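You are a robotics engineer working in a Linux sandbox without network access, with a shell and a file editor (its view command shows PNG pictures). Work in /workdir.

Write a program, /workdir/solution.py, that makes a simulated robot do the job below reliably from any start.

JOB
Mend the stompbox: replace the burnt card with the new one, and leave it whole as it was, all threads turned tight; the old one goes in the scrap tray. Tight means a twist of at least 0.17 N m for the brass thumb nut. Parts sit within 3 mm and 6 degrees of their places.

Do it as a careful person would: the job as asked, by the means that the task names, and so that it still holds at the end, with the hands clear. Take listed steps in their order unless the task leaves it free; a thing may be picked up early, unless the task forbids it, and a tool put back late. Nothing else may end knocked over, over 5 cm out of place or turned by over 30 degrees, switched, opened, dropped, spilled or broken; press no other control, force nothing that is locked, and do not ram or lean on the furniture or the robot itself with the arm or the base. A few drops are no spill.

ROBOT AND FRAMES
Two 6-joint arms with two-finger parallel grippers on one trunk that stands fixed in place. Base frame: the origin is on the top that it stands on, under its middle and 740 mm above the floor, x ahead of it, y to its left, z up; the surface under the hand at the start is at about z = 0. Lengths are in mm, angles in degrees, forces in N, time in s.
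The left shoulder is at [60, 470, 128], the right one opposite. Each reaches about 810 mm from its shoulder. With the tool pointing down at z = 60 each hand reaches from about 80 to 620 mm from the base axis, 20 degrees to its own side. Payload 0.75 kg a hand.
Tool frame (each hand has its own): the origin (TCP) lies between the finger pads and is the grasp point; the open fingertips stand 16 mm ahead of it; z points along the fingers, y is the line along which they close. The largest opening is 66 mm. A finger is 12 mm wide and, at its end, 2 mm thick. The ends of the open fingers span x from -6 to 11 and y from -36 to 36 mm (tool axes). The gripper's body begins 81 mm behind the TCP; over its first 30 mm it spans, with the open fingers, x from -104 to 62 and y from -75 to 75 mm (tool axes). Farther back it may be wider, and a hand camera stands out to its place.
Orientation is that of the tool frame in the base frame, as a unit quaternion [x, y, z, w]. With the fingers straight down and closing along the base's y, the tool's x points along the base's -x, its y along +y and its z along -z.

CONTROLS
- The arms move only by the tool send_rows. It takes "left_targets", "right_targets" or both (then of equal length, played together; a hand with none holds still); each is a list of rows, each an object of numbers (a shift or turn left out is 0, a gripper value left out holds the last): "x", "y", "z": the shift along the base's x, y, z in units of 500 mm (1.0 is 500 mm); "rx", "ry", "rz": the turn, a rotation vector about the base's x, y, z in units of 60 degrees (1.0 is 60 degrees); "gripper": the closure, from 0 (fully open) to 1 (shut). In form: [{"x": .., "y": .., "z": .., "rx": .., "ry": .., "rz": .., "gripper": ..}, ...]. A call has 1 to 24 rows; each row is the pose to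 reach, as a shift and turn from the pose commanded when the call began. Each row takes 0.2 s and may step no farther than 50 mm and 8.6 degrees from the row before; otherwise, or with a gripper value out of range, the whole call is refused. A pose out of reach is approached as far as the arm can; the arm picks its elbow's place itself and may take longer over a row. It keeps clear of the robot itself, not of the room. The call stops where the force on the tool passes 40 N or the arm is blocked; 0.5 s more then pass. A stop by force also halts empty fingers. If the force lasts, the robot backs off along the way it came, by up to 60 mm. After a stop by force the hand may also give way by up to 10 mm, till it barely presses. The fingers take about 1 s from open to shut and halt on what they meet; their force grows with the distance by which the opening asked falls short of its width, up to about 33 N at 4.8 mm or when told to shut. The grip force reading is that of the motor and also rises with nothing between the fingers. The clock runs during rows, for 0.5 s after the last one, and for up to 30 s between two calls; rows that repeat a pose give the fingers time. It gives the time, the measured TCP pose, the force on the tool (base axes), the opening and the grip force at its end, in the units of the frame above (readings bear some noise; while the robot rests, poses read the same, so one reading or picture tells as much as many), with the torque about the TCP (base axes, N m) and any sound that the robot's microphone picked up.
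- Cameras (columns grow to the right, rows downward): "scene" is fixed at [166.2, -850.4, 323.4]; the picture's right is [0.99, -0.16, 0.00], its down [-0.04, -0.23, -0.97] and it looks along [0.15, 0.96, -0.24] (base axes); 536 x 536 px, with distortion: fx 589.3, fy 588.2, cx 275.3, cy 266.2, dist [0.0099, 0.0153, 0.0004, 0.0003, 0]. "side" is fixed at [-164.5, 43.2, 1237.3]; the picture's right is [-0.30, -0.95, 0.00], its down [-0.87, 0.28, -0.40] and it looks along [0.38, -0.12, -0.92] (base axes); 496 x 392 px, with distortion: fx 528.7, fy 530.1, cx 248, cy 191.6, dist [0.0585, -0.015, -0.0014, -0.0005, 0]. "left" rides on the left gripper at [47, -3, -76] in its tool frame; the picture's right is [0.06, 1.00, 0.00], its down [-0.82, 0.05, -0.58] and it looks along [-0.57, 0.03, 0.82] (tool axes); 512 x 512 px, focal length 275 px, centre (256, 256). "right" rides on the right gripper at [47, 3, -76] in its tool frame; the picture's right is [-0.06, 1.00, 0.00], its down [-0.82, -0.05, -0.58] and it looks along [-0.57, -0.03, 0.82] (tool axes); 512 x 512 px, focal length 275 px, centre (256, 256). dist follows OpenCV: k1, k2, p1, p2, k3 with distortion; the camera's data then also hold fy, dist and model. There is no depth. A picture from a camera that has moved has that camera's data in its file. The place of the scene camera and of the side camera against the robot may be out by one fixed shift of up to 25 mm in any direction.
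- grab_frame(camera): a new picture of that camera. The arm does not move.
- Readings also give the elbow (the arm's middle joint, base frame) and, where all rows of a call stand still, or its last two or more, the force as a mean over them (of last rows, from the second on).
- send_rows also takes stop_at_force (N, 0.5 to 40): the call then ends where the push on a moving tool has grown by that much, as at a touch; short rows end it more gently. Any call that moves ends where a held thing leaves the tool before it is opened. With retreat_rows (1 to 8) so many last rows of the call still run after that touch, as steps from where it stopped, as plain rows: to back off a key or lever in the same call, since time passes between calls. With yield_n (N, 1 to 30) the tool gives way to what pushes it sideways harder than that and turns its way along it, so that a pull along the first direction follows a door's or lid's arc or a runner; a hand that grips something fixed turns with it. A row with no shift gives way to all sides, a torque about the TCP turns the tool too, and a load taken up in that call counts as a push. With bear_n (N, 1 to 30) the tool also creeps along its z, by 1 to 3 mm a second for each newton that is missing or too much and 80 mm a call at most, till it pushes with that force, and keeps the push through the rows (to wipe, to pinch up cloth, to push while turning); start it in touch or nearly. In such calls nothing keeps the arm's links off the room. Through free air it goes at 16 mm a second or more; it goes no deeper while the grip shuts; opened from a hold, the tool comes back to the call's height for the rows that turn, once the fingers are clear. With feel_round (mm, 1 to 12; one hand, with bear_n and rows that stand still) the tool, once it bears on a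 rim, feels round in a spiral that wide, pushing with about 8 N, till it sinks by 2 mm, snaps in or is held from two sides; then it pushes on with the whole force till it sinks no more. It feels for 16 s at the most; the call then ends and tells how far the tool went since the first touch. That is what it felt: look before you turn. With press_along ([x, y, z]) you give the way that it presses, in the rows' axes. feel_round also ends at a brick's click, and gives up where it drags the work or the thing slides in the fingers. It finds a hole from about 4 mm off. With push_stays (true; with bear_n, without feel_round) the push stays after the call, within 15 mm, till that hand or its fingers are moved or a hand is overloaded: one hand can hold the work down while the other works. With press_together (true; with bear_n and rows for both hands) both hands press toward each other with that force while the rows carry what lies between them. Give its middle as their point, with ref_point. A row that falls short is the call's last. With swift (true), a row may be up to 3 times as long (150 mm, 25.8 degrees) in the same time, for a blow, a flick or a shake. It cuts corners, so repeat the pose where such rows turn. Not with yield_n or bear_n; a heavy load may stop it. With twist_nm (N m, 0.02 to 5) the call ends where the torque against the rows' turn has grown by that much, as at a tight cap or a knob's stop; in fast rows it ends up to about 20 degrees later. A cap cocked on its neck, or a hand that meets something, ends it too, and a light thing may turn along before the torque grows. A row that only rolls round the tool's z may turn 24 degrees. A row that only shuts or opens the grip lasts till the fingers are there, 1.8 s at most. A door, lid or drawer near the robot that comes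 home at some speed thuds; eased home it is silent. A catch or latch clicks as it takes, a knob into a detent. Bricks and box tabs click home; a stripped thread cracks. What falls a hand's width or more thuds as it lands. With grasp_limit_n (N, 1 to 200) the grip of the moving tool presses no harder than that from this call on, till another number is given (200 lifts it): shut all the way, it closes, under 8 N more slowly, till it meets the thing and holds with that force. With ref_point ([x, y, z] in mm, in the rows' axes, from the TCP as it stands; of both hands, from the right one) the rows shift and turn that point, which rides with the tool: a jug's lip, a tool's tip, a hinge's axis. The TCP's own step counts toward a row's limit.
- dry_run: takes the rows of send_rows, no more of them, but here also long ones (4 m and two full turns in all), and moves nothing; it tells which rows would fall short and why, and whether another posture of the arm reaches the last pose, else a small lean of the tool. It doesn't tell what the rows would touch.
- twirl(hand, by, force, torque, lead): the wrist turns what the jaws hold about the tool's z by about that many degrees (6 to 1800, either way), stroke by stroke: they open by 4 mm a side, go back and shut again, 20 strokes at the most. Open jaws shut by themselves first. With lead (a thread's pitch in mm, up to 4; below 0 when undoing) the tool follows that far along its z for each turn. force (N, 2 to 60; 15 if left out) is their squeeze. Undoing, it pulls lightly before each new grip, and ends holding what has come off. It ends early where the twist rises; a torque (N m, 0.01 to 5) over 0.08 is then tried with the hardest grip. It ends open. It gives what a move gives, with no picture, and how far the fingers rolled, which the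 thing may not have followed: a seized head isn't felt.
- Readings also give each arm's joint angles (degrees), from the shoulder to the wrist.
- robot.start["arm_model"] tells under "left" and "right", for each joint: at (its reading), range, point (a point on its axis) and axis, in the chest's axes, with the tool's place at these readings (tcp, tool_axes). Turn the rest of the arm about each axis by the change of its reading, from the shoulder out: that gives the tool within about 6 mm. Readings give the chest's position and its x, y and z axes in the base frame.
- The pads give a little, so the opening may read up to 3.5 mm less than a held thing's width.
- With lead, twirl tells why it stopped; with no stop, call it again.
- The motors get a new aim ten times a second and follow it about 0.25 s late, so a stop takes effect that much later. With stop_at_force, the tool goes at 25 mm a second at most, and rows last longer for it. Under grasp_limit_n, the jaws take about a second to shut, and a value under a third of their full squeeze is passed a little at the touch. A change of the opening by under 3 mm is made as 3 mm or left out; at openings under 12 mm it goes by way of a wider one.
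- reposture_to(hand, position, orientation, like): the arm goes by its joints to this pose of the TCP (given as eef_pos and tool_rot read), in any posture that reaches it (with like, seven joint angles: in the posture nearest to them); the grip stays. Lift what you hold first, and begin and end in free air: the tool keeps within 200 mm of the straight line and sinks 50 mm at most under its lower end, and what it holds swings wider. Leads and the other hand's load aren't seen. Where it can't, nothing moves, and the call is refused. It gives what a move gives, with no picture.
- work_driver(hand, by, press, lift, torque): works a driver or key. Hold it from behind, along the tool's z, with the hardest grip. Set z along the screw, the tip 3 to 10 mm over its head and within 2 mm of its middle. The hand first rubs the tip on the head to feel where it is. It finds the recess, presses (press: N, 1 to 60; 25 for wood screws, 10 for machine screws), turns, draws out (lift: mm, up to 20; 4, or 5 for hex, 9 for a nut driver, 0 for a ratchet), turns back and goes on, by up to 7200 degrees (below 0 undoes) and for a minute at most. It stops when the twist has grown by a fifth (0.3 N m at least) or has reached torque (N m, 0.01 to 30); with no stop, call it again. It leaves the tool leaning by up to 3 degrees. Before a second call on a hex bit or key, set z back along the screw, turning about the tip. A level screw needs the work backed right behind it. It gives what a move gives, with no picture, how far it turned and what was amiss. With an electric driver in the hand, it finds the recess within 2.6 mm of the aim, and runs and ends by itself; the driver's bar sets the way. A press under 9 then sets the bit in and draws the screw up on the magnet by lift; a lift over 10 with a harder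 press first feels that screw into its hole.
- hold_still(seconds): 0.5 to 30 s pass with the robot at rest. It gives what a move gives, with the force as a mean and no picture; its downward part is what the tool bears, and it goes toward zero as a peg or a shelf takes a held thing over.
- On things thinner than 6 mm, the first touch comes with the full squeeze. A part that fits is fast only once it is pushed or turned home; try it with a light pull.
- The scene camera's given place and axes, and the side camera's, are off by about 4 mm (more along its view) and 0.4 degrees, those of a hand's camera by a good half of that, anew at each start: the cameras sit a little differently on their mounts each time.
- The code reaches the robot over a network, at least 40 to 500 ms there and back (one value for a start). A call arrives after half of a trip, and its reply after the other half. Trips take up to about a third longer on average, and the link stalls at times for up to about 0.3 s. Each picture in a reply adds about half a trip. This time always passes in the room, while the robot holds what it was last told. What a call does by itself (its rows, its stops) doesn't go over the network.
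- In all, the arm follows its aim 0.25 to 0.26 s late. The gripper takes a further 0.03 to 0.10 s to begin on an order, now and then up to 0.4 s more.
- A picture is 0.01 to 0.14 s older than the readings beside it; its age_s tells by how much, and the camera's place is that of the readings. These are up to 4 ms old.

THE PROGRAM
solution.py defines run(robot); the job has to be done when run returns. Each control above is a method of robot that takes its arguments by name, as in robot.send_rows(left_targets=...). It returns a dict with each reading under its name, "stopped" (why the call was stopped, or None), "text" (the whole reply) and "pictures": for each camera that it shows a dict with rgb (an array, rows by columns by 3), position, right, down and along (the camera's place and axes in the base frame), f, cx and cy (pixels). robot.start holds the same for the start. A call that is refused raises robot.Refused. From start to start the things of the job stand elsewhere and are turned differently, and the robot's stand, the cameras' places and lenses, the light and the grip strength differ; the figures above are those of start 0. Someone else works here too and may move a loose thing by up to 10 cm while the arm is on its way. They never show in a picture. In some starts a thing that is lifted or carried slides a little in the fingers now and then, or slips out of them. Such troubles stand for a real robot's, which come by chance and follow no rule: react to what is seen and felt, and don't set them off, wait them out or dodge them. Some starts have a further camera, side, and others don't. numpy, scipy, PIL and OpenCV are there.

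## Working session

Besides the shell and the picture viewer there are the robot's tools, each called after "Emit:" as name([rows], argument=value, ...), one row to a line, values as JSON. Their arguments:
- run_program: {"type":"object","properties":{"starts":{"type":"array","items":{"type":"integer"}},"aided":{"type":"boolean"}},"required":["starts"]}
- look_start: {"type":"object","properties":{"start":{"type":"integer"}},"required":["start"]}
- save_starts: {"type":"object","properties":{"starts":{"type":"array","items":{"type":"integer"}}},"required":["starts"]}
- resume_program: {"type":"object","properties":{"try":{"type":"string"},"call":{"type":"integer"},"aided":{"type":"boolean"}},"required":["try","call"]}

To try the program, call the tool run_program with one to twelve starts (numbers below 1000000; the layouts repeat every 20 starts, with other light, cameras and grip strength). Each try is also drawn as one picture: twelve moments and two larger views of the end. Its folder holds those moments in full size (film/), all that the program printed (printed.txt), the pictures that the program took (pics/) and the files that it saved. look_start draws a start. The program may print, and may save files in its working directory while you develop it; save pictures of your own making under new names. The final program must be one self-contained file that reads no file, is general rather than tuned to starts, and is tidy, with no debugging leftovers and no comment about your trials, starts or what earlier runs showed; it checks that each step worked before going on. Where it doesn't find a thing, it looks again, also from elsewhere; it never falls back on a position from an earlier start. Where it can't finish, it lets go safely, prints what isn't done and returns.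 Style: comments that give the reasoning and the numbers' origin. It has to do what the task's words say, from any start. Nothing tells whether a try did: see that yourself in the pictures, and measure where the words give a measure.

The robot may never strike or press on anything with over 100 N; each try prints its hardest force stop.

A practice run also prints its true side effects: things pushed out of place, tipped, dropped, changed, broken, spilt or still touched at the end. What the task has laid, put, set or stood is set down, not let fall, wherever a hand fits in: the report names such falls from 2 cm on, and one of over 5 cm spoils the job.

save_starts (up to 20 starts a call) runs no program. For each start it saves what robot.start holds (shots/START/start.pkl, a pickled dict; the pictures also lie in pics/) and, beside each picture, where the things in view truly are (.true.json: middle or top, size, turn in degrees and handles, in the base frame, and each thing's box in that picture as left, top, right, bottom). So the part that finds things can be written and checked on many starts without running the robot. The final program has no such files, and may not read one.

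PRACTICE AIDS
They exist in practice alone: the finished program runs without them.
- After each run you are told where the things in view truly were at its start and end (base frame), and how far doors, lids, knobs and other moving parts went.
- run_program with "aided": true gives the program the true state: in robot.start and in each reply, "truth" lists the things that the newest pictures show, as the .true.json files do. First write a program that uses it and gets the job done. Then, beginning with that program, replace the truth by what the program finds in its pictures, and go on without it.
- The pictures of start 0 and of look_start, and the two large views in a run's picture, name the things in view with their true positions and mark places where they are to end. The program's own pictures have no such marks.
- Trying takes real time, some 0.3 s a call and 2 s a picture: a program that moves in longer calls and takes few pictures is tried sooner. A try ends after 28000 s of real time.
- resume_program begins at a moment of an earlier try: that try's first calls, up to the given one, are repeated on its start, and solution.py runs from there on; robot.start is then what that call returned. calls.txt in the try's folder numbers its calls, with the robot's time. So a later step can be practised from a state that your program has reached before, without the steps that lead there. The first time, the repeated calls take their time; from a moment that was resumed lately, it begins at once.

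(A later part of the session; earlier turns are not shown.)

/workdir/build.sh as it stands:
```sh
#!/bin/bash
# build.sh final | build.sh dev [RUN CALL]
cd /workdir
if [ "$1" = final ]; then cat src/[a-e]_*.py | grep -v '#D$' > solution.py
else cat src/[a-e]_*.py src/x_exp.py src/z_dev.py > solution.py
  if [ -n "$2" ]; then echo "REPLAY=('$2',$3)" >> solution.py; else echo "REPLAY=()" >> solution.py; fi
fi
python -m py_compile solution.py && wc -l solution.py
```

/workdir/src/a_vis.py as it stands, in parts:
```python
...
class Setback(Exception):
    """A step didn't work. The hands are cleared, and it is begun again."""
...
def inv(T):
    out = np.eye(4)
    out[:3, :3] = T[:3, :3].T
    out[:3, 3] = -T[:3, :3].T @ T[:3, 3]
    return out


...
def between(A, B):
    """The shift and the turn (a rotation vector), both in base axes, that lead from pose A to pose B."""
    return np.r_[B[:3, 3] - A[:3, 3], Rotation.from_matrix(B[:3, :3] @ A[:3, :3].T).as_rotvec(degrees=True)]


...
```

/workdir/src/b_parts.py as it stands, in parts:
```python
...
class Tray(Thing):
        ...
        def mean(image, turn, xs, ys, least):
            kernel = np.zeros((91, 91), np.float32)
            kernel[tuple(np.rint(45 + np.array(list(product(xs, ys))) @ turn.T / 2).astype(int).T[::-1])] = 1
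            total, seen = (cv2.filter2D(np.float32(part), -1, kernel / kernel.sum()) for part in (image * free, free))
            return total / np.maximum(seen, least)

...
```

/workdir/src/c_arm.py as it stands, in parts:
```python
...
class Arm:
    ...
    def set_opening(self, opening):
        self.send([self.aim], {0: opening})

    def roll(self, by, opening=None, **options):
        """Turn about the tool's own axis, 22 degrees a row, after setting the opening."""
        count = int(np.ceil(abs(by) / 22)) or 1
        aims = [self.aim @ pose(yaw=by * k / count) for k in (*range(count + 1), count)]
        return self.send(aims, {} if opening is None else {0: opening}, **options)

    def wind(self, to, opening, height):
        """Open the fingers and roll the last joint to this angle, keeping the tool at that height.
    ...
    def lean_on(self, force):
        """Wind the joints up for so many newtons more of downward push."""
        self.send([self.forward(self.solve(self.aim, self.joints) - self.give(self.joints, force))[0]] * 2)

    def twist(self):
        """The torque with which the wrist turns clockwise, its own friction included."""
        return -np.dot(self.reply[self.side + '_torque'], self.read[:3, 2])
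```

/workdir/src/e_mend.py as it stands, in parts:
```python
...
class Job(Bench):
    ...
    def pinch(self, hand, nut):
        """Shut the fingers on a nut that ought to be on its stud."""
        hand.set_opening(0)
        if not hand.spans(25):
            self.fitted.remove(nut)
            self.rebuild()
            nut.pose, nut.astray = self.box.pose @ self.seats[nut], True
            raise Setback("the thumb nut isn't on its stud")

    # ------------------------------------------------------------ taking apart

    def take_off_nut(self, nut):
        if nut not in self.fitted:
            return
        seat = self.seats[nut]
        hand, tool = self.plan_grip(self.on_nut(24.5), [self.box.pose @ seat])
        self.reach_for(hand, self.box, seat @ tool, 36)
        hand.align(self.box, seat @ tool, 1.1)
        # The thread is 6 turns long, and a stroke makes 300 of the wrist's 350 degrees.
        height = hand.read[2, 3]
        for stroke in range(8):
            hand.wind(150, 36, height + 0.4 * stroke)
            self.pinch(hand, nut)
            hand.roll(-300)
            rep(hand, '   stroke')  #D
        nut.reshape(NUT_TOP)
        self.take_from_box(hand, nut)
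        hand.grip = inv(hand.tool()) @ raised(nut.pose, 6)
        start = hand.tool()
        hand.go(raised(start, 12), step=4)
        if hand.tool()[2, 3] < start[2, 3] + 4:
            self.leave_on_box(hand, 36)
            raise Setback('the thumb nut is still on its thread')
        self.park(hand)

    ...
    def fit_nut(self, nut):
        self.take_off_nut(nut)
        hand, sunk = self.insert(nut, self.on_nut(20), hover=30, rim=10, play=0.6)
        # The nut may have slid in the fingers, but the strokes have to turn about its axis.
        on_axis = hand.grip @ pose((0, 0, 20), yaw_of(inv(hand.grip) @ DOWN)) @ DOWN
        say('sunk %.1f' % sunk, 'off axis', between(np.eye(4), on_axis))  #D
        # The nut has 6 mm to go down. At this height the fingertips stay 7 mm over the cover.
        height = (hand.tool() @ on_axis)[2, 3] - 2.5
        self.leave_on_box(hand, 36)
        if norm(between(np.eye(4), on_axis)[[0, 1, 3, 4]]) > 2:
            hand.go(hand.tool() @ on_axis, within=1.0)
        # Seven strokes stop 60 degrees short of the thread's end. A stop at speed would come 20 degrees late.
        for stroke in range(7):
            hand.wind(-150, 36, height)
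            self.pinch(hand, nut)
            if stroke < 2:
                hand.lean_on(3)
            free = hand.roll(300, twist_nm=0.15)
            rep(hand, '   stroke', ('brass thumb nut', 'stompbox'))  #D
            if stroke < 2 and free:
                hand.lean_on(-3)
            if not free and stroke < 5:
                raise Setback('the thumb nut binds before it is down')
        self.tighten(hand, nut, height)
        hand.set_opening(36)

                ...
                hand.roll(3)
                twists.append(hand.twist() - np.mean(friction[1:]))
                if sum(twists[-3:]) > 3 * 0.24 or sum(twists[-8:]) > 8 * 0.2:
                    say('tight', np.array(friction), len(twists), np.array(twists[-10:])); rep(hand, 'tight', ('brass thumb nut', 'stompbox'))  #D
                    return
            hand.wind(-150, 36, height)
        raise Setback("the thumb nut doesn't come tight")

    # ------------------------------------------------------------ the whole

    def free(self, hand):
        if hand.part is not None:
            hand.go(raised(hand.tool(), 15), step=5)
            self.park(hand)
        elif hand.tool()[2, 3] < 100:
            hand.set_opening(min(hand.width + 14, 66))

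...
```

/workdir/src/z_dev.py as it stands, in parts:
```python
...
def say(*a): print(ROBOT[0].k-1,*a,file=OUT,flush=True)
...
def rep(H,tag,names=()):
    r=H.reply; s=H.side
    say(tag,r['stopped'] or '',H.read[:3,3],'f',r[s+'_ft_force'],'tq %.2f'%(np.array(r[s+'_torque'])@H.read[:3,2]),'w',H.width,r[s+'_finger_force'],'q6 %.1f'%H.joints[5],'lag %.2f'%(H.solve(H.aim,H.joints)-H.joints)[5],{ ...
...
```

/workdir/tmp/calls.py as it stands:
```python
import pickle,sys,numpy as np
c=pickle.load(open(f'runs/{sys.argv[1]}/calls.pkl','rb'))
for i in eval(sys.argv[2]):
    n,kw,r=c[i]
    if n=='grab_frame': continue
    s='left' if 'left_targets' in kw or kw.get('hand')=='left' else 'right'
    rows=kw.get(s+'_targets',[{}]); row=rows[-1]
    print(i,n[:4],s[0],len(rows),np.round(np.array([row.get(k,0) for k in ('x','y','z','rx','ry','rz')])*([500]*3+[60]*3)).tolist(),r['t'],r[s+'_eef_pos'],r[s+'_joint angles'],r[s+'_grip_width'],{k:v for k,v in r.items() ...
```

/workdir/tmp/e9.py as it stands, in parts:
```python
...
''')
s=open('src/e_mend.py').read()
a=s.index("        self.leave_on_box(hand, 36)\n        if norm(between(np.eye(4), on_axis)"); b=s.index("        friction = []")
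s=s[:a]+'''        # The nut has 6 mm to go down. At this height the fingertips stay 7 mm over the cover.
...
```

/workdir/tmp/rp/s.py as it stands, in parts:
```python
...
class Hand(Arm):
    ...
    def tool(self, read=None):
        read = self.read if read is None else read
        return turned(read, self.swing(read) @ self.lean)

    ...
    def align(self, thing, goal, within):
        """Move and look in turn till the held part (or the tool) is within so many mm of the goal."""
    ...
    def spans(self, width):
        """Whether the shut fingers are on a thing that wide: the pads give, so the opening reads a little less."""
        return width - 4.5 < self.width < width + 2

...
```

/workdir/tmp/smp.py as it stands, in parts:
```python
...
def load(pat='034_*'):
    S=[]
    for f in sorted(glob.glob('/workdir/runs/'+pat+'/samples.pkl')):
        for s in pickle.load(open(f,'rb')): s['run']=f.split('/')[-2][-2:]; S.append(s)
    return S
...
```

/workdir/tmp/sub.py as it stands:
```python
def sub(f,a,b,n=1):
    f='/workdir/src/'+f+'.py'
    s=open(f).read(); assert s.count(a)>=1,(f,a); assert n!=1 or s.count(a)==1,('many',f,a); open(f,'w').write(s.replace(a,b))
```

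```bash
cd /workdir && awk '$1>=520 && $1<=577' runs/040_start28/log.txt | grep -v "lower" | sed 's/brass thu/nut/g' | cut -c1-200; python tmp/calls.py 040_start28 "range(566,632)" | cut -c1-170 | awk 'NR<32 || NR%6==0'
```

```text
521   #82 l saw stompbox 0.97 331 at [343.74  75.69   1.18] -139.2 moved [ 0.12  0.33  0.03 -0.04] lean [0.12 0.73] spare 65
521    align [ 0.11 -0.9   0.41 -0.1   0.33  0.18]
521    stud 1.0 18 [-0.81 -0.83]
523   #83 l saw thumb nut 0.88 49 at [398.85 217.67   2.65] -139.2 moved [ 0.27  0.53  2.68 -0.  ] lean [0.21 0.66] spare 140
525   #84 l saw thumb nut 0.88 80 at [399.49 217.6    1.81] -139.2 moved [-0.44  0.48 -0.85  0.  ] lean [0.21 0.66] spare 165
525    align [ 1.34 -1.9  -0.84 -0.37 -0.09 -0.06]
527   #85 l saw thumb nut 0.87 84 at [399.58 217.76   1.41] -139.2 moved [-0.17 -0.06 -0.4   0.  ] lean [0.21 0.66] spare 171
527    align [ 0.62  0.42 -0.37  0.02 -0.11  0.38]
529 hold thumb nut 23.8
531   #86 held thumb nut 0.95 35 moved [ 0.24 -0.68  0.    0.01 -0.02 -0.  ] at [ 0.92 -0.2  20.69] sd [0.22 0.21 0.07 0.7  0.7  0.01]
531 carry [(0, 48), (np.int64(3), 48), (np.int64(3), 60), (np.int64(4), 60), (np.int64(4), 72), (np.int64(6), 72), (np.int64(6), 84), (np.int64(9), 84), (np.int64(9), 96)] 15
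543   #87 held thumb nut 0.97 37 moved [-0.03  0.13  0.    0.   -0.   -0.  ] at [ 0.89 -0.07 20.69] sd [0.16 0.18 0.07 0.7  0.69 0.01]
543   #87 l saw stompbox 0.95 333 at [343.9   75.79   1.04] -139.3 moved [-0.01 -0.1  -0.01 -0.1 ] lean [0.21 0.66] spare 64
543    align [-0.48 -0.62  1.33 -0.15  0.04 -0.01]
552    rim felt at 10.5 of 10 [-1.43  2.16 10.49  0.76  0.05 -0.06]
556    peck [0. 0.] [-0.05 -0.03  5.81  0.15  0.02 -0.06]
559 sunk 4.3 off axis [ 0.54 -0.07  1.18 -0.01  0.2  -0.  ]
562    wind 4.8
566    stroke  [411.8  88.9  74.5] f [2.0, -0.2, 1.9] tq -0.10 w 23.4 33.7 q6 -149.5 lag -0.32  stompbox 347,79,29/-139/0 nut 411,91,61/-8/0 nut 252,-30,9/101/0
568    wind 3.4
572    stroke  [412.3  89.8  73.6] f [0.0, 1.5, 0.3] tq -0.14 w 23.4 32.9 q6 -149.9 lag -0.33  stompbox 348,80,29/-139/0 nut 411,92,60/55/0 nut 252,-30,9/101/0
574    wind 2.8
577    stroke  [415.1  90.4  73.3] f [-1.3, 5.1, -0.9] tq -0.13 w 23.4 32.7 q6 -149.7 lag -0.61  stompbox 349,81,29/-139/0 nut 413,93,59/116/0 nut 252,-30,9/101/0
566 send l 16 [0.0, 0.0, 0.0, -2.0, 2.0, 60.0] 1008.9 [411.8, 88.9, 74.5] [47.3, 34.7, 0.0, 68.2, -0.1, 75.2, -149.6] 23.4 {"left joints allow a turn about the tool's z o
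567 send l 2 [1.0, -1.0, 4.0, -0.0, -0.0, -0.0] 1009.9 [411.7, 89.1, 74.5] [47.3, 34.7, 0.0, 68.2, -0.1, 75.2, -149.7] 23.4 {"left joints allow a turn about the tool's z 
568 send l 16 [0.0, 0.0, 0.0, 2.0, -3.0, -60.0] 1014.4 [410.3, 88.5, 74.6] [47.4, 34.7, 0.0, 68.2, 0.1, 75.5, 149.4] 36.3 {"left joints allow a turn about the tool's z of
569 send l 2 [0.0, 0.0, -2.0, 0.0, 0.0, 0.0] 1015.5 [410.5, 88.2, 74.6] [47.4, 34.7, 0.0, 68.2, 0.1, 75.4, 149.5] 36.3 {"left joints allow a turn about the tool's z of": 
570 send l 1 [0.0, 0.0, 0.0, 0.0, 0.0, 0.0] 1016.7 [409.6, 87.7, 74.5] [47.5, 34.6, 0.0, 68.2, 0.3, 75.4, 149.5] 23.4 {"left joints allow a turn about the tool's z of": [
571 send l 2 [-1.0, 1.0, -4.0, 0.0, 0.0, -0.0] 1017.8 [409.6, 87.7, 74.5] [47.5, 34.6, 0.0, 68.2, 0.3, 75.4, 149.5] 23.4 {"left joints allow a turn about the tool's z of"
572 send l 16 [0.0, 0.0, 0.0, -2.0, 2.0, 60.0] 1024.0 [412.3, 89.8, 73.6] [47.2, 34.6, 0.0, 68.4, 0.0, 75.1, -149.9] 23.4 {"left joints allow a turn about the tool's z of
573 send l 2 [1.0, -1.0, 4.0, -0.0, -0.0, 0.0] 1025.1 [412.3, 89.8, 73.6] [47.2, 34.6, 0.0, 68.4, 0.0, 75.1, -150.0] 23.4 {"left joints allow a turn about the tool's z of
574 send l 16 [0.0, 0.0, 0.0, 2.0, -3.0, -60.0] 1029.1 [410.1, 87.9, 74.0] [47.5, 34.6, 0.0, 68.3, 0.1, 75.2, 149.5] 36.3 {"left joints allow a turn about the tool's z of
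575 send l 2 [0.0, 0.0, -2.0, 0.0, 0.0, 0.0] 1030.2 [410.7, 87.3, 74.1] [47.5, 34.6, 0.0, 68.3, 0.1, 75.0, 149.6] 36.3 {"left joints allow a turn about the tool's z of": 
576 send l 1 [0.0, 0.0, 0.0, 0.0, 0.0, 0.0] 1031.4 [410.8, 86.9, 74.1] [47.5, 34.6, 0.0, 68.4, 0.1, 74.8, 149.6] 23.4 {"left joints allow a turn about the tool's z of": [
577 send l 16 [0.0, 0.0, 0.0, -2.0, 3.0, 60.0] 1038.1 [415.1, 90.4, 73.3] [46.9, 34.7, 0.0, 68.4, -0.1, 74.6, -149.8] 23.4 {"left joints allow a turn about the tool's z o
578 send l 16 [0.0, 0.0, 0.0, 2.0, -3.0, -60.0] 1042.6 [410.8, 88.3, 73.3] [47.4, 34.7, 0.0, 68.5, 0.0, 75.0, 149.2] 36.3 {"left joints allow a turn about the tool's z of
579 send l 2 [0.0, 0.0, -2.0, 0.0, 0.0, 0.0] 1043.6 [411.3, 87.2, 73.2] [47.4, 34.7, 0.0, 68.5, 0.1, 74.6, 149.2] 36.3 {"left joints allow a turn about the tool's z of": 
580 send l 1 [0.0, 0.0, 0.0, 0.0, 0.0, 0.0] 1044.7 [412.1, 87.8, 73.2] [47.3, 34.7, 0.0, 68.5, 0.1, 74.6, 149.2] 23.4 {"left joints allow a turn about the tool's z of": [
581 send l 16 [0.0, 0.0, 0.0, -2.0, 3.0, 60.0] 1050.1 [416.5, 92.0, 72.5] [46.7, 34.7, 0.0, 68.5, -0.2, 74.4, -150.2] 23.4 {"left joints allow a turn about the tool's z o
582 send l 16 [0.0, 0.0, 0.0, 2.0, -3.0, -60.0] 1054.2 [409.7, 88.7, 70.8] [47.4, 34.7, 0.0, 68.9, 0.2, 74.7, 149.1] 36.3 {"left joints allow a turn about the tool's z of
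583 send l 1 [0.0, 0.0, 0.0, 0.0, 0.0, 0.0] 1055.2 [412.8, 91.3, 70.9] [47.0, 34.7, 0.0, 68.8, 0.1, 74.6, 149.1] 23.4 {"left joints allow a turn about the tool's z of": [
584 send l 16 [0.0, 0.0, 0.0, -2.0, 3.0, 60.0] 1060.7 [415.1, 93.2, 70.8] [46.8, 34.7, 0.0, 68.8, -0.1, 74.6, -150.3] 23.4 {"left joints allow a turn about the tool's z o
585 send l 16 [0.0, 0.0, 0.0, 2.0, -3.0, -60.0] 1064.8 [410.9, 88.4, 71.8] [47.4, 34.7, 0.0, 68.7, 0.1, 74.7, 149.6] 36.3 {"left joints allow a turn about the tool's z of
586 send l 1 [0.0, 0.0, 0.0, 0.0, 0.0, 0.0] 1065.8 [413.2, 89.3, 71.5] [47.1, 34.7, 0.0, 68.7, 0.0, 74.4, 149.6] 22.8 {"left joints allow a turn about the tool's z of": [
587 send l 16 [0.0, 0.0, 0.0, -2.0, 3.0, 60.0] 1072.5 [417.8, 93.4, 71.6] [46.5, 34.7, 0.0, 68.6, -0.2, 74.4, -149.9] 21.8 {"left joints allow a turn about the tool's z o
588 send l 16 [0.0, 0.0, 0.0, 2.0, -3.0, -60.0] 1076.5 [410.9, 88.2, 71.6] [47.4, 34.7, 0.0, 68.6, 0.2, 74.7, 148.9] 36.0 {"left joints allow a turn about the tool's z of
589 send l 1 [0.0, 0.0, 0.0, 0.0, 0.0, 0.0] 1077.6 [412.8, 87.9, 71.9] [47.2, 34.7, 0.0, 68.6, 0.2, 74.3, 149.3] 20.8 {"left joints allow a turn about the tool's z of": [
590 send l 16 [0.0, 0.0, 0.0, -2.0, 3.0, 60.0] 1083.8 [420.7, 95.3, 72.3] [46.3, 34.7, 0.0, 68.5, -0.4, 74.4, -150.2] 15.8 {"left joints allow a turn about the tool's z o
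591 send l 16 [0.0, 0.0, 0.0, 2.0, -3.0, -60.0] 1088.7 [410.1, 88.4, 70.9] [47.5, 34.7, 0.0, 68.8, 0.0, 74.7, 149.3] 36.0 {"left joints allow a turn about the tool's z of
592 send l 3 [0.0, 0.0, 0.0, 0.0, -0.0, -3.0] 1090.0 [409.9, 87.7, 71.1] [47.5, 34.7, 0.0, 68.8, 0.2, 74.6, 147.0] 36.0 {"left joints allow a turn about the tool's z of":
593 send l 3 [0.0, 0.0, 0.0, 0.0, -0.0, -3.0] 1091.2 [409.9, 88.4, 71.1] [47.5, 34.7, 0.0, 68.8, 0.0, 74.7, 144.3] 36.0 {"left joints allow a turn about the tool's z of":
594 send l 3 [0.0, 0.0, 0.0, 0.0, -0.0, -3.0] 1092.5 [409.6, 88.4, 71.2] [47.5, 34.7, 0.0, 68.7, 0.0, 74.8, 141.2] 36.0 {"left joints allow a turn about the tool's z of":
595 send l 3 [0.0, 0.0, 0.0, 0.0, -0.0, -3.0] 1093.7 [409.5, 88.5, 71.3] [47.5, 34.7, 0.0, 68.7, 0.1, 74.9, 138.2] 36.0 {"left joints allow a turn about the tool's z of":
596 send l 3 [0.0, 0.0, 0.0, 0.0, -0.0, -3.0] 1095.0 [408.9, 88.0, 71.4] [47.5, 34.7, 0.0, 68.7, 0.3, 74.9, 135.1] 36.0 {"left joints allow a turn about the tool's z of":
601 send l 1 [0.0, 0.0, 0.0, 0.0, 0.0, 0.0] 1101.2 [409.1, 85.5, 71.4] [47.6, 34.7, 0.0, 68.7, 0.4, 74.4, 123.0] 21.4 {"left joints allow a turn about the tool's z of": [
607 send l 3 [0.0, 0.0, 0.0, 0.0, -0.0, -3.0] 1108.8 [407.0, 86.1, 71.5] [47.8, 34.7, 0.0, 68.7, 0.4, 74.9, 105.4] 21.1 {"left joints allow a turn about the tool's z of":
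613 send l 3 [0.0, 0.0, 0.0, 0.0, -0.0, -3.0] 1116.3 [404.9, 87.3, 71.2] [47.8, 34.7, 0.0, 68.8, 0.4, 75.4, 87.1] 21.1 {"left joints allow a turn about the tool's z of": 
619 send l 3 [0.0, 0.0, 0.0, 0.0, -0.0, -3.0] 1123.8 [405.1, 87.6, 71.2] [47.9, 34.7, 0.0, 68.8, 0.2, 75.5, 69.7] 20.8 {"left joints allow a turn about the tool's z of": 
625 send l 3 [0.0, 0.0, 0.0, 0.0, -0.0, -3.0] 1131.4 [405.7, 88.0, 71.3] [47.8, 34.7, 0.0, 68.8, 0.1, 75.5, 51.5] 20.8 {"left joints allow a turn about the tool's z of": 
631 send l 3 [0.0, 0.0, 0.0, 0.0, -0.0, -3.0] 1139.7 [414.1, 89.2, 72.8] [47.0, 34.7, 0.0, 68.5, 0.1, 74.6, 144.0] 23.8 {"left joints allow a turn about the tool's z of":
```

```bash
cd /workdir && ls runs | awk -F_ '{print $1}' | uniq -c | tail -14 | tr '\n' ' '; cat > tmp/t62.py <<'EOF'
import pickle,sys,glob,re,numpy as np
for d in sorted(glob.glob('/workdir/runs/03[0-9]*')+glob.glob('/workdir/runs/04*')):
    try: c=pickle.load(open(d+'/calls.pkl','rb')); L=open(d+'/log.txt').read().split('\n')
    except Exception: continue
    if 'truth' not in c[0][2]: continue
    def box(k):
        for j in range(min(k,len(c)-1),-1,-1):
            for t in c[j][2].get('truth',[]):
                if t['name']=='stompbox': return np.r_[t['centre'][:2],t['yaw']]
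    ks=[int(l.split()[0]) for l in L if '   stroke' in l]
    groups=[]
    for k in ks:
        if groups and k-groups[-1][-1]<9: groups[-1].append(k)
        else: groups.append([k])
    out=[]
    for g in groups:
        a,b=box(g[0]-4),box(g[-1]); s='left' if 'left_targets' in c[g[0]][1] else 'right'
        w=min(c[k][2][s+'_grip_width'] for k in g)
        out.append('%s%d:%.0f/%.0f w%.1f'%(s[0],len(g),np.linalg.norm((b-a)[:2]),b[2]-a[2],w))
    print(d.split('/')[-1],' | '.join(out))
    del c
EOF
python tmp/t62.py
```

```text
      1 027       1 028       1 029      12 030       2 031      10 032       1 033       6 034       4 035       3 036       1 037       3 038       3 039       4 040 030_start0 
030_start1 
030_start10 
030_start11 
030_start12 
030_start2 
030_start3 
030_start4 
030_start5 
030_start6 
030_start7 
030_start8 
031_start10 l8:0/0 w23.3 | r8:0/0 w23.3 | l7:2/2 w23.3 | r7:3/-3 w23.3
031_start3 l8:0/0 w23.2 | l8:1/0 w23.2 | l7:4/2 w23.2 | l7:4/2 w23.2
032_start0 r8:0/0 w23.8 | r8:0/0 w23.4
032_start12 l8:1/0 w23.2 | r8:1/0 w23.8 | l7:3/2 w23.2 | r7:4/-3 w23.2
032_start13 l8:0/0 w23.4 | r8:1/-1 w23.4 | l7:3/2 w23.4 | l1:13/-6 w0.0
032_start14 l8:0/0 w23.3 | l8:0/0 w23.7 | l7:3/2 w23.3 | l7:3/-2 w23.3
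032_start15 l8:0/0 w23.4 | r8:3/-1 w21.8
032_start17 l8:1/0 w23.4 | r8:1/1 w23.4
032_start2 l8:0/0 w23.6 | r8:1/0 w23.4 | l7:2/2 w23.4 | r7:0/0 w23.4
032_start4 l8:1/0 w23.2 | r8:0/0 w23.2 | l7:1/0 w23.2 | r7:3/-2 w23.2
032_start5 l8:1/0 w23.8 | l8:1/0 w23.2
032_start6 l8:1/0 w23.3 | r8:0/0 w23.5 | l7:3/2 w23.3 | r7:1/-1 w23.3
034_start21 l8:1/1 w23.5 | r8:1/-1 w23.3
034_start27 l8:0/0 w23.4 | r8:0/0 w23.2
034_start28 l8:1/0 w23.4 | l8:1/0 w23.4
034_start36 l8:1/1 w23.4 | r8:1/0 w23.4
034_start38 l8:0/0 w23.3 | r8:0/0 w23.3
034_start39 l8:0/0 w23.2 | r8:1/1 w23.2
036_start24 l8:1/0 w23.3 | r8:0/-1 w23.3
036_start25 l8:1/0 w23.8 | l8:2/0 w23.4 | l7:4/3 w23.5 | l7:2/-1 w23.4
036_start26 l8:1/1 w23.3 | r8:1/0 w23.3
037_start26 l8:1/1 w23.3 | r8:1/0 w23.3 | l7:1/1 w23.3 | l5:0/0 w15.8 | l8:1/0 w23.3
038_start21 l8:0/1 w23.5 | r8:1/0 w23.3
038_start24 l8:1/0 w23.3 | r8:0/1 w23.3
038_start27 l8:0/0 w23.4 | r8:1/0 w23.2
039_start21 l8:0/0 w23.8 | r8:1/0 w23.3 | l7:2/2 w23.3 | r4:1/-1 w23.3
039_start24 l8:1/0 w23.3 | r8:1/-1 w23.3 | l7:7/0 w23.3 | r7:2/-3 w23.3
039_start27 l8:0/0 w23.4 | r8:0/0 w23.2 | l7:3/1 w23.2 | r7:1/-1 w23.2
040_start21 l8:0/0 w23.8 | r8:1/-1 w23.3
040_start28 l8:0/0 w23.4 | l8:0/0 w23.4 | l7:13/-2 w15.8 | l7:1/-1 w23.4
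040_start33 l8:0/0 w23.2 | r8:6/0 w21.8 | l7:1/1 w23.2 | r7:2/-1 w23.2
040_start36 l8:1/1 w23.4 | r8:1/0 w23.4 | l7:0/0 w23.4 | r7:2/-1 w23.4
```

```bash
cd /workdir && cat > tmp/t63.py <<'EOF'
import pickle,sys,glob,re,numpy as np
for d in sorted(glob.glob('/workdir/runs/03[1-9]*')+glob.glob('/workdir/runs/04*')):
    try: c=pickle.load(open(d+'/calls.pkl','rb')); L=open(d+'/log.txt').read().split('\n')
    except Exception: continue
    ks=[int(l.split()[0]) for l in L if '   stroke' in l]
    groups=[]
    for k in ks:
        if groups and k-groups[-1][-1]<9: groups[-1].append(k)
        else: groups.append([k])
    out=[]
    for g in groups:
        s='left' if 'left_targets' in c[g[0]][1] else 'right'
        r=[]
        for k in g:
            j=k-1
            while j>0 and c[j][2].get(s+'_grip_width',0)<30: j-=1
            r.append(np.linalg.norm(np.subtract(c[k][2][s+'_eef_pos'],c[j][2][s+'_eef_pos'])[:2]))
        out.append(''.join('%x'%min(15,round(x)) for x in r))
    print(d.split('/')[-1],' '.join(out))
    del c
EOF
python tmp/t63.py
```

```text
031_start10 11011000 21211111 3011112 2111101
031_start3 10111111 11200102 1111121 5322355
032_start0 01011111 10101111
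032_start12 11101111 01101011 1111111 2111122
032_start13 10112110 11101201 1021101 2
032_start14 11101011 10201010 2211212 2211111
032_start15 11101101 50012101
032_start17 11110110 00100111
032_start2 12211211 10110111 1010211 1111111
032_start4 00111011 11121111 3110100 0112100
032_start5 01111101 11110120
032_start6 11111211 11110000 1100111 2121101
034_start21 21220100 23121231
034_start27 11111101 11020111
034_start28 30101001 00112000
034_start36 10111111 12111111
034_start38 11201011 11100110
034_start39 21121111 31212121
035_start40 21111121 10101110 2101010 1101100
035_start41 01111101 12212212 2011021 2012111
035_start42 11011012 10201111 1221111 0002111
035_start53 11111111 30201101 1111111 0111012
036_start24 01001011 11111111
036_start25 11111101 11111210 0101101 2112141
036_start26 32110111 11222202
037_start26 32110111 11222202 3010011 12112 23012111
038_start21 01111141 11120011
038_start24 20010110 11121010
038_start27 11111111 11111121
039_start21 10110101 11012121 2022111 4121
039_start24 11110001 22212233 2121211 0113111
039_start27 11010011 11111101 3110021 1201011
040_start21 11101001 31221211
040_start28 10010122 11011100 325779c 0011010
040_start33 11001110 35554452 2101111 1312022
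040_start36 11110011 01111120 4122322 0110121
```

```bash
cd /workdir && mkdir -p bak/src_07 && cp src/* bak/src_07/ && PYTHONPATH=tmp python - <<'EOF'
from sub import sub
sub('e_mend','''    # ------------------------------------------------------------ taking apart
''','''    def strokes(self, hand, angle, heights):
        """Count the strokes on a nut, one for each height, and wind the open hand back to this angle before each.

        A hand that is off the nut's axis drags the box round, and more so with each stroke. The tool is then
        pulled aside by more than the 3 mm that friction explains, and has to be lined up again.
        """
        centred, start = inv(self.box.pose) @ hand.tool(), hand.read
        for stroke, height in enumerate(heights):
            if norm(between(start, hand.read)[:2]) > 3.5:
                say('RECENTRE', between(start, hand.read)[:2])  #D
                hand.set_opening(36)
                hand.align(self.box, centred, 1.1)
            hand.wind(angle, 36, height)
            start = hand.read
            yield stroke

    # ------------------------------------------------------------ taking apart
''')
sub('e_mend','''        height = hand.read[2, 3]
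        for stroke in range(8):
            hand.wind(150, 36, height + 0.4 * stroke)
            self.pinch(hand, nut)
''','''        for _ in self.strokes(hand, 150, hand.read[2, 3] + 0.4 * np.arange(8)):
            self.pinch(hand, nut)
''')
s=open('src/e_mend.py').read()
a=s.index("        # Seven strokes stop 60 degrees short"); b=s.index("    # ------------------------------------------------------------ the whole")
s=s[:a]+'''        # Seven quick strokes stop 60 degrees short of the thread's end, as a stop at speed would come 20 degrees late.
        for stroke in self.strokes(hand, -150, [height] * 11):
            if stroke < 7:
                self.spin_on(hand, nut, stroke)
            elif self.tighten(hand, nut):
                hand.set_opening(36)
                return
        raise Setback("the thumb nut doesn't come tight")

    def spin_on(self, hand, nut, stroke):
        """A quick stroke. The first two press a little, so that the thread takes."""
        self.pinch(hand, nut)
        if stroke < 2:
            hand.lean_on(3)
        free = hand.roll(300, twist_nm=0.15)
        rep(hand, '   stroke', ('brass thumb nut', 'stompbox'))  #D
        if stroke < 2 and free:
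            hand.lean_on(-3)
        if not free and stroke < 5:
            raise Setback('the thumb nut binds before it is down')

    def tighten(self, hand, nut):
        """A slow stroke, in steps of 3 degrees; each adds 0.08 N m once the nut is down. Tells whether it is tight.

        Stopping when three readings average 0.24 N m over the wrist's friction leaves about 0.3: well over the
        0.17 asked and under the 0.36 at which the pads slip.
        """
        friction, twists = [], []
        for _ in range(9):
            hand.roll(3)
            friction.append(hand.twist())
        self.pinch(hand, nut)
        while hand.sense * hand.joints[5] < 155 and hand.spans(25):
            hand.roll(3)
            twists.append(hand.twist() - np.mean(friction[1:]))
            if sum(twists[-3:]) > 3 * 0.24 or sum(twists[-8:]) > 8 * 0.2:
                say('tight', np.array(friction), len(twists), np.array(twists[-10:])); rep(hand, 'tight', ('brass thumb nut', 'stompbox'))  #D
                return True
        return False

'''+s[b:]
open('src/e_mend.py','w').write(s)
EOF
cat > src/x_exp.py <<'EOF'

def experiment(job): pass
SEED=0
def DROP(part,S): return None
EOF
sed -i 's/grep "SETBACK\\|SHORT\\|LOST\\|Error"/grep "SETBACK\\|SHORT\\|LOST\\|Error\\|RECENTRE"/' tmp/sum.sh; cat tmp/sum.sh; ./build.sh dev
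```

```text
#!/bin/bash
# one line per run, and the setbacks
for d in /workdir/runs/$1*; do
  echo "== $(basename $d) $(tail -1 $d/log.txt | cut -c1-60) pecks $(grep -c peck $d/log.txt) | $(grep 'rim felt' $d/log.txt | awk '{printf "%s/%s ",$5,$7}')| sunk $(grep ' sunk' $d/log.txt | awk '{printf "%s ",$3}')| $(tail -1 $d/printed.txt | cut -c1-70)"
  grep "SETBACK\|SHORT\|LOST\|Error\|RECENTRE" $d/log.txt | cut -c1-170 | head -${2:-6}
done
1868 solution.py
```

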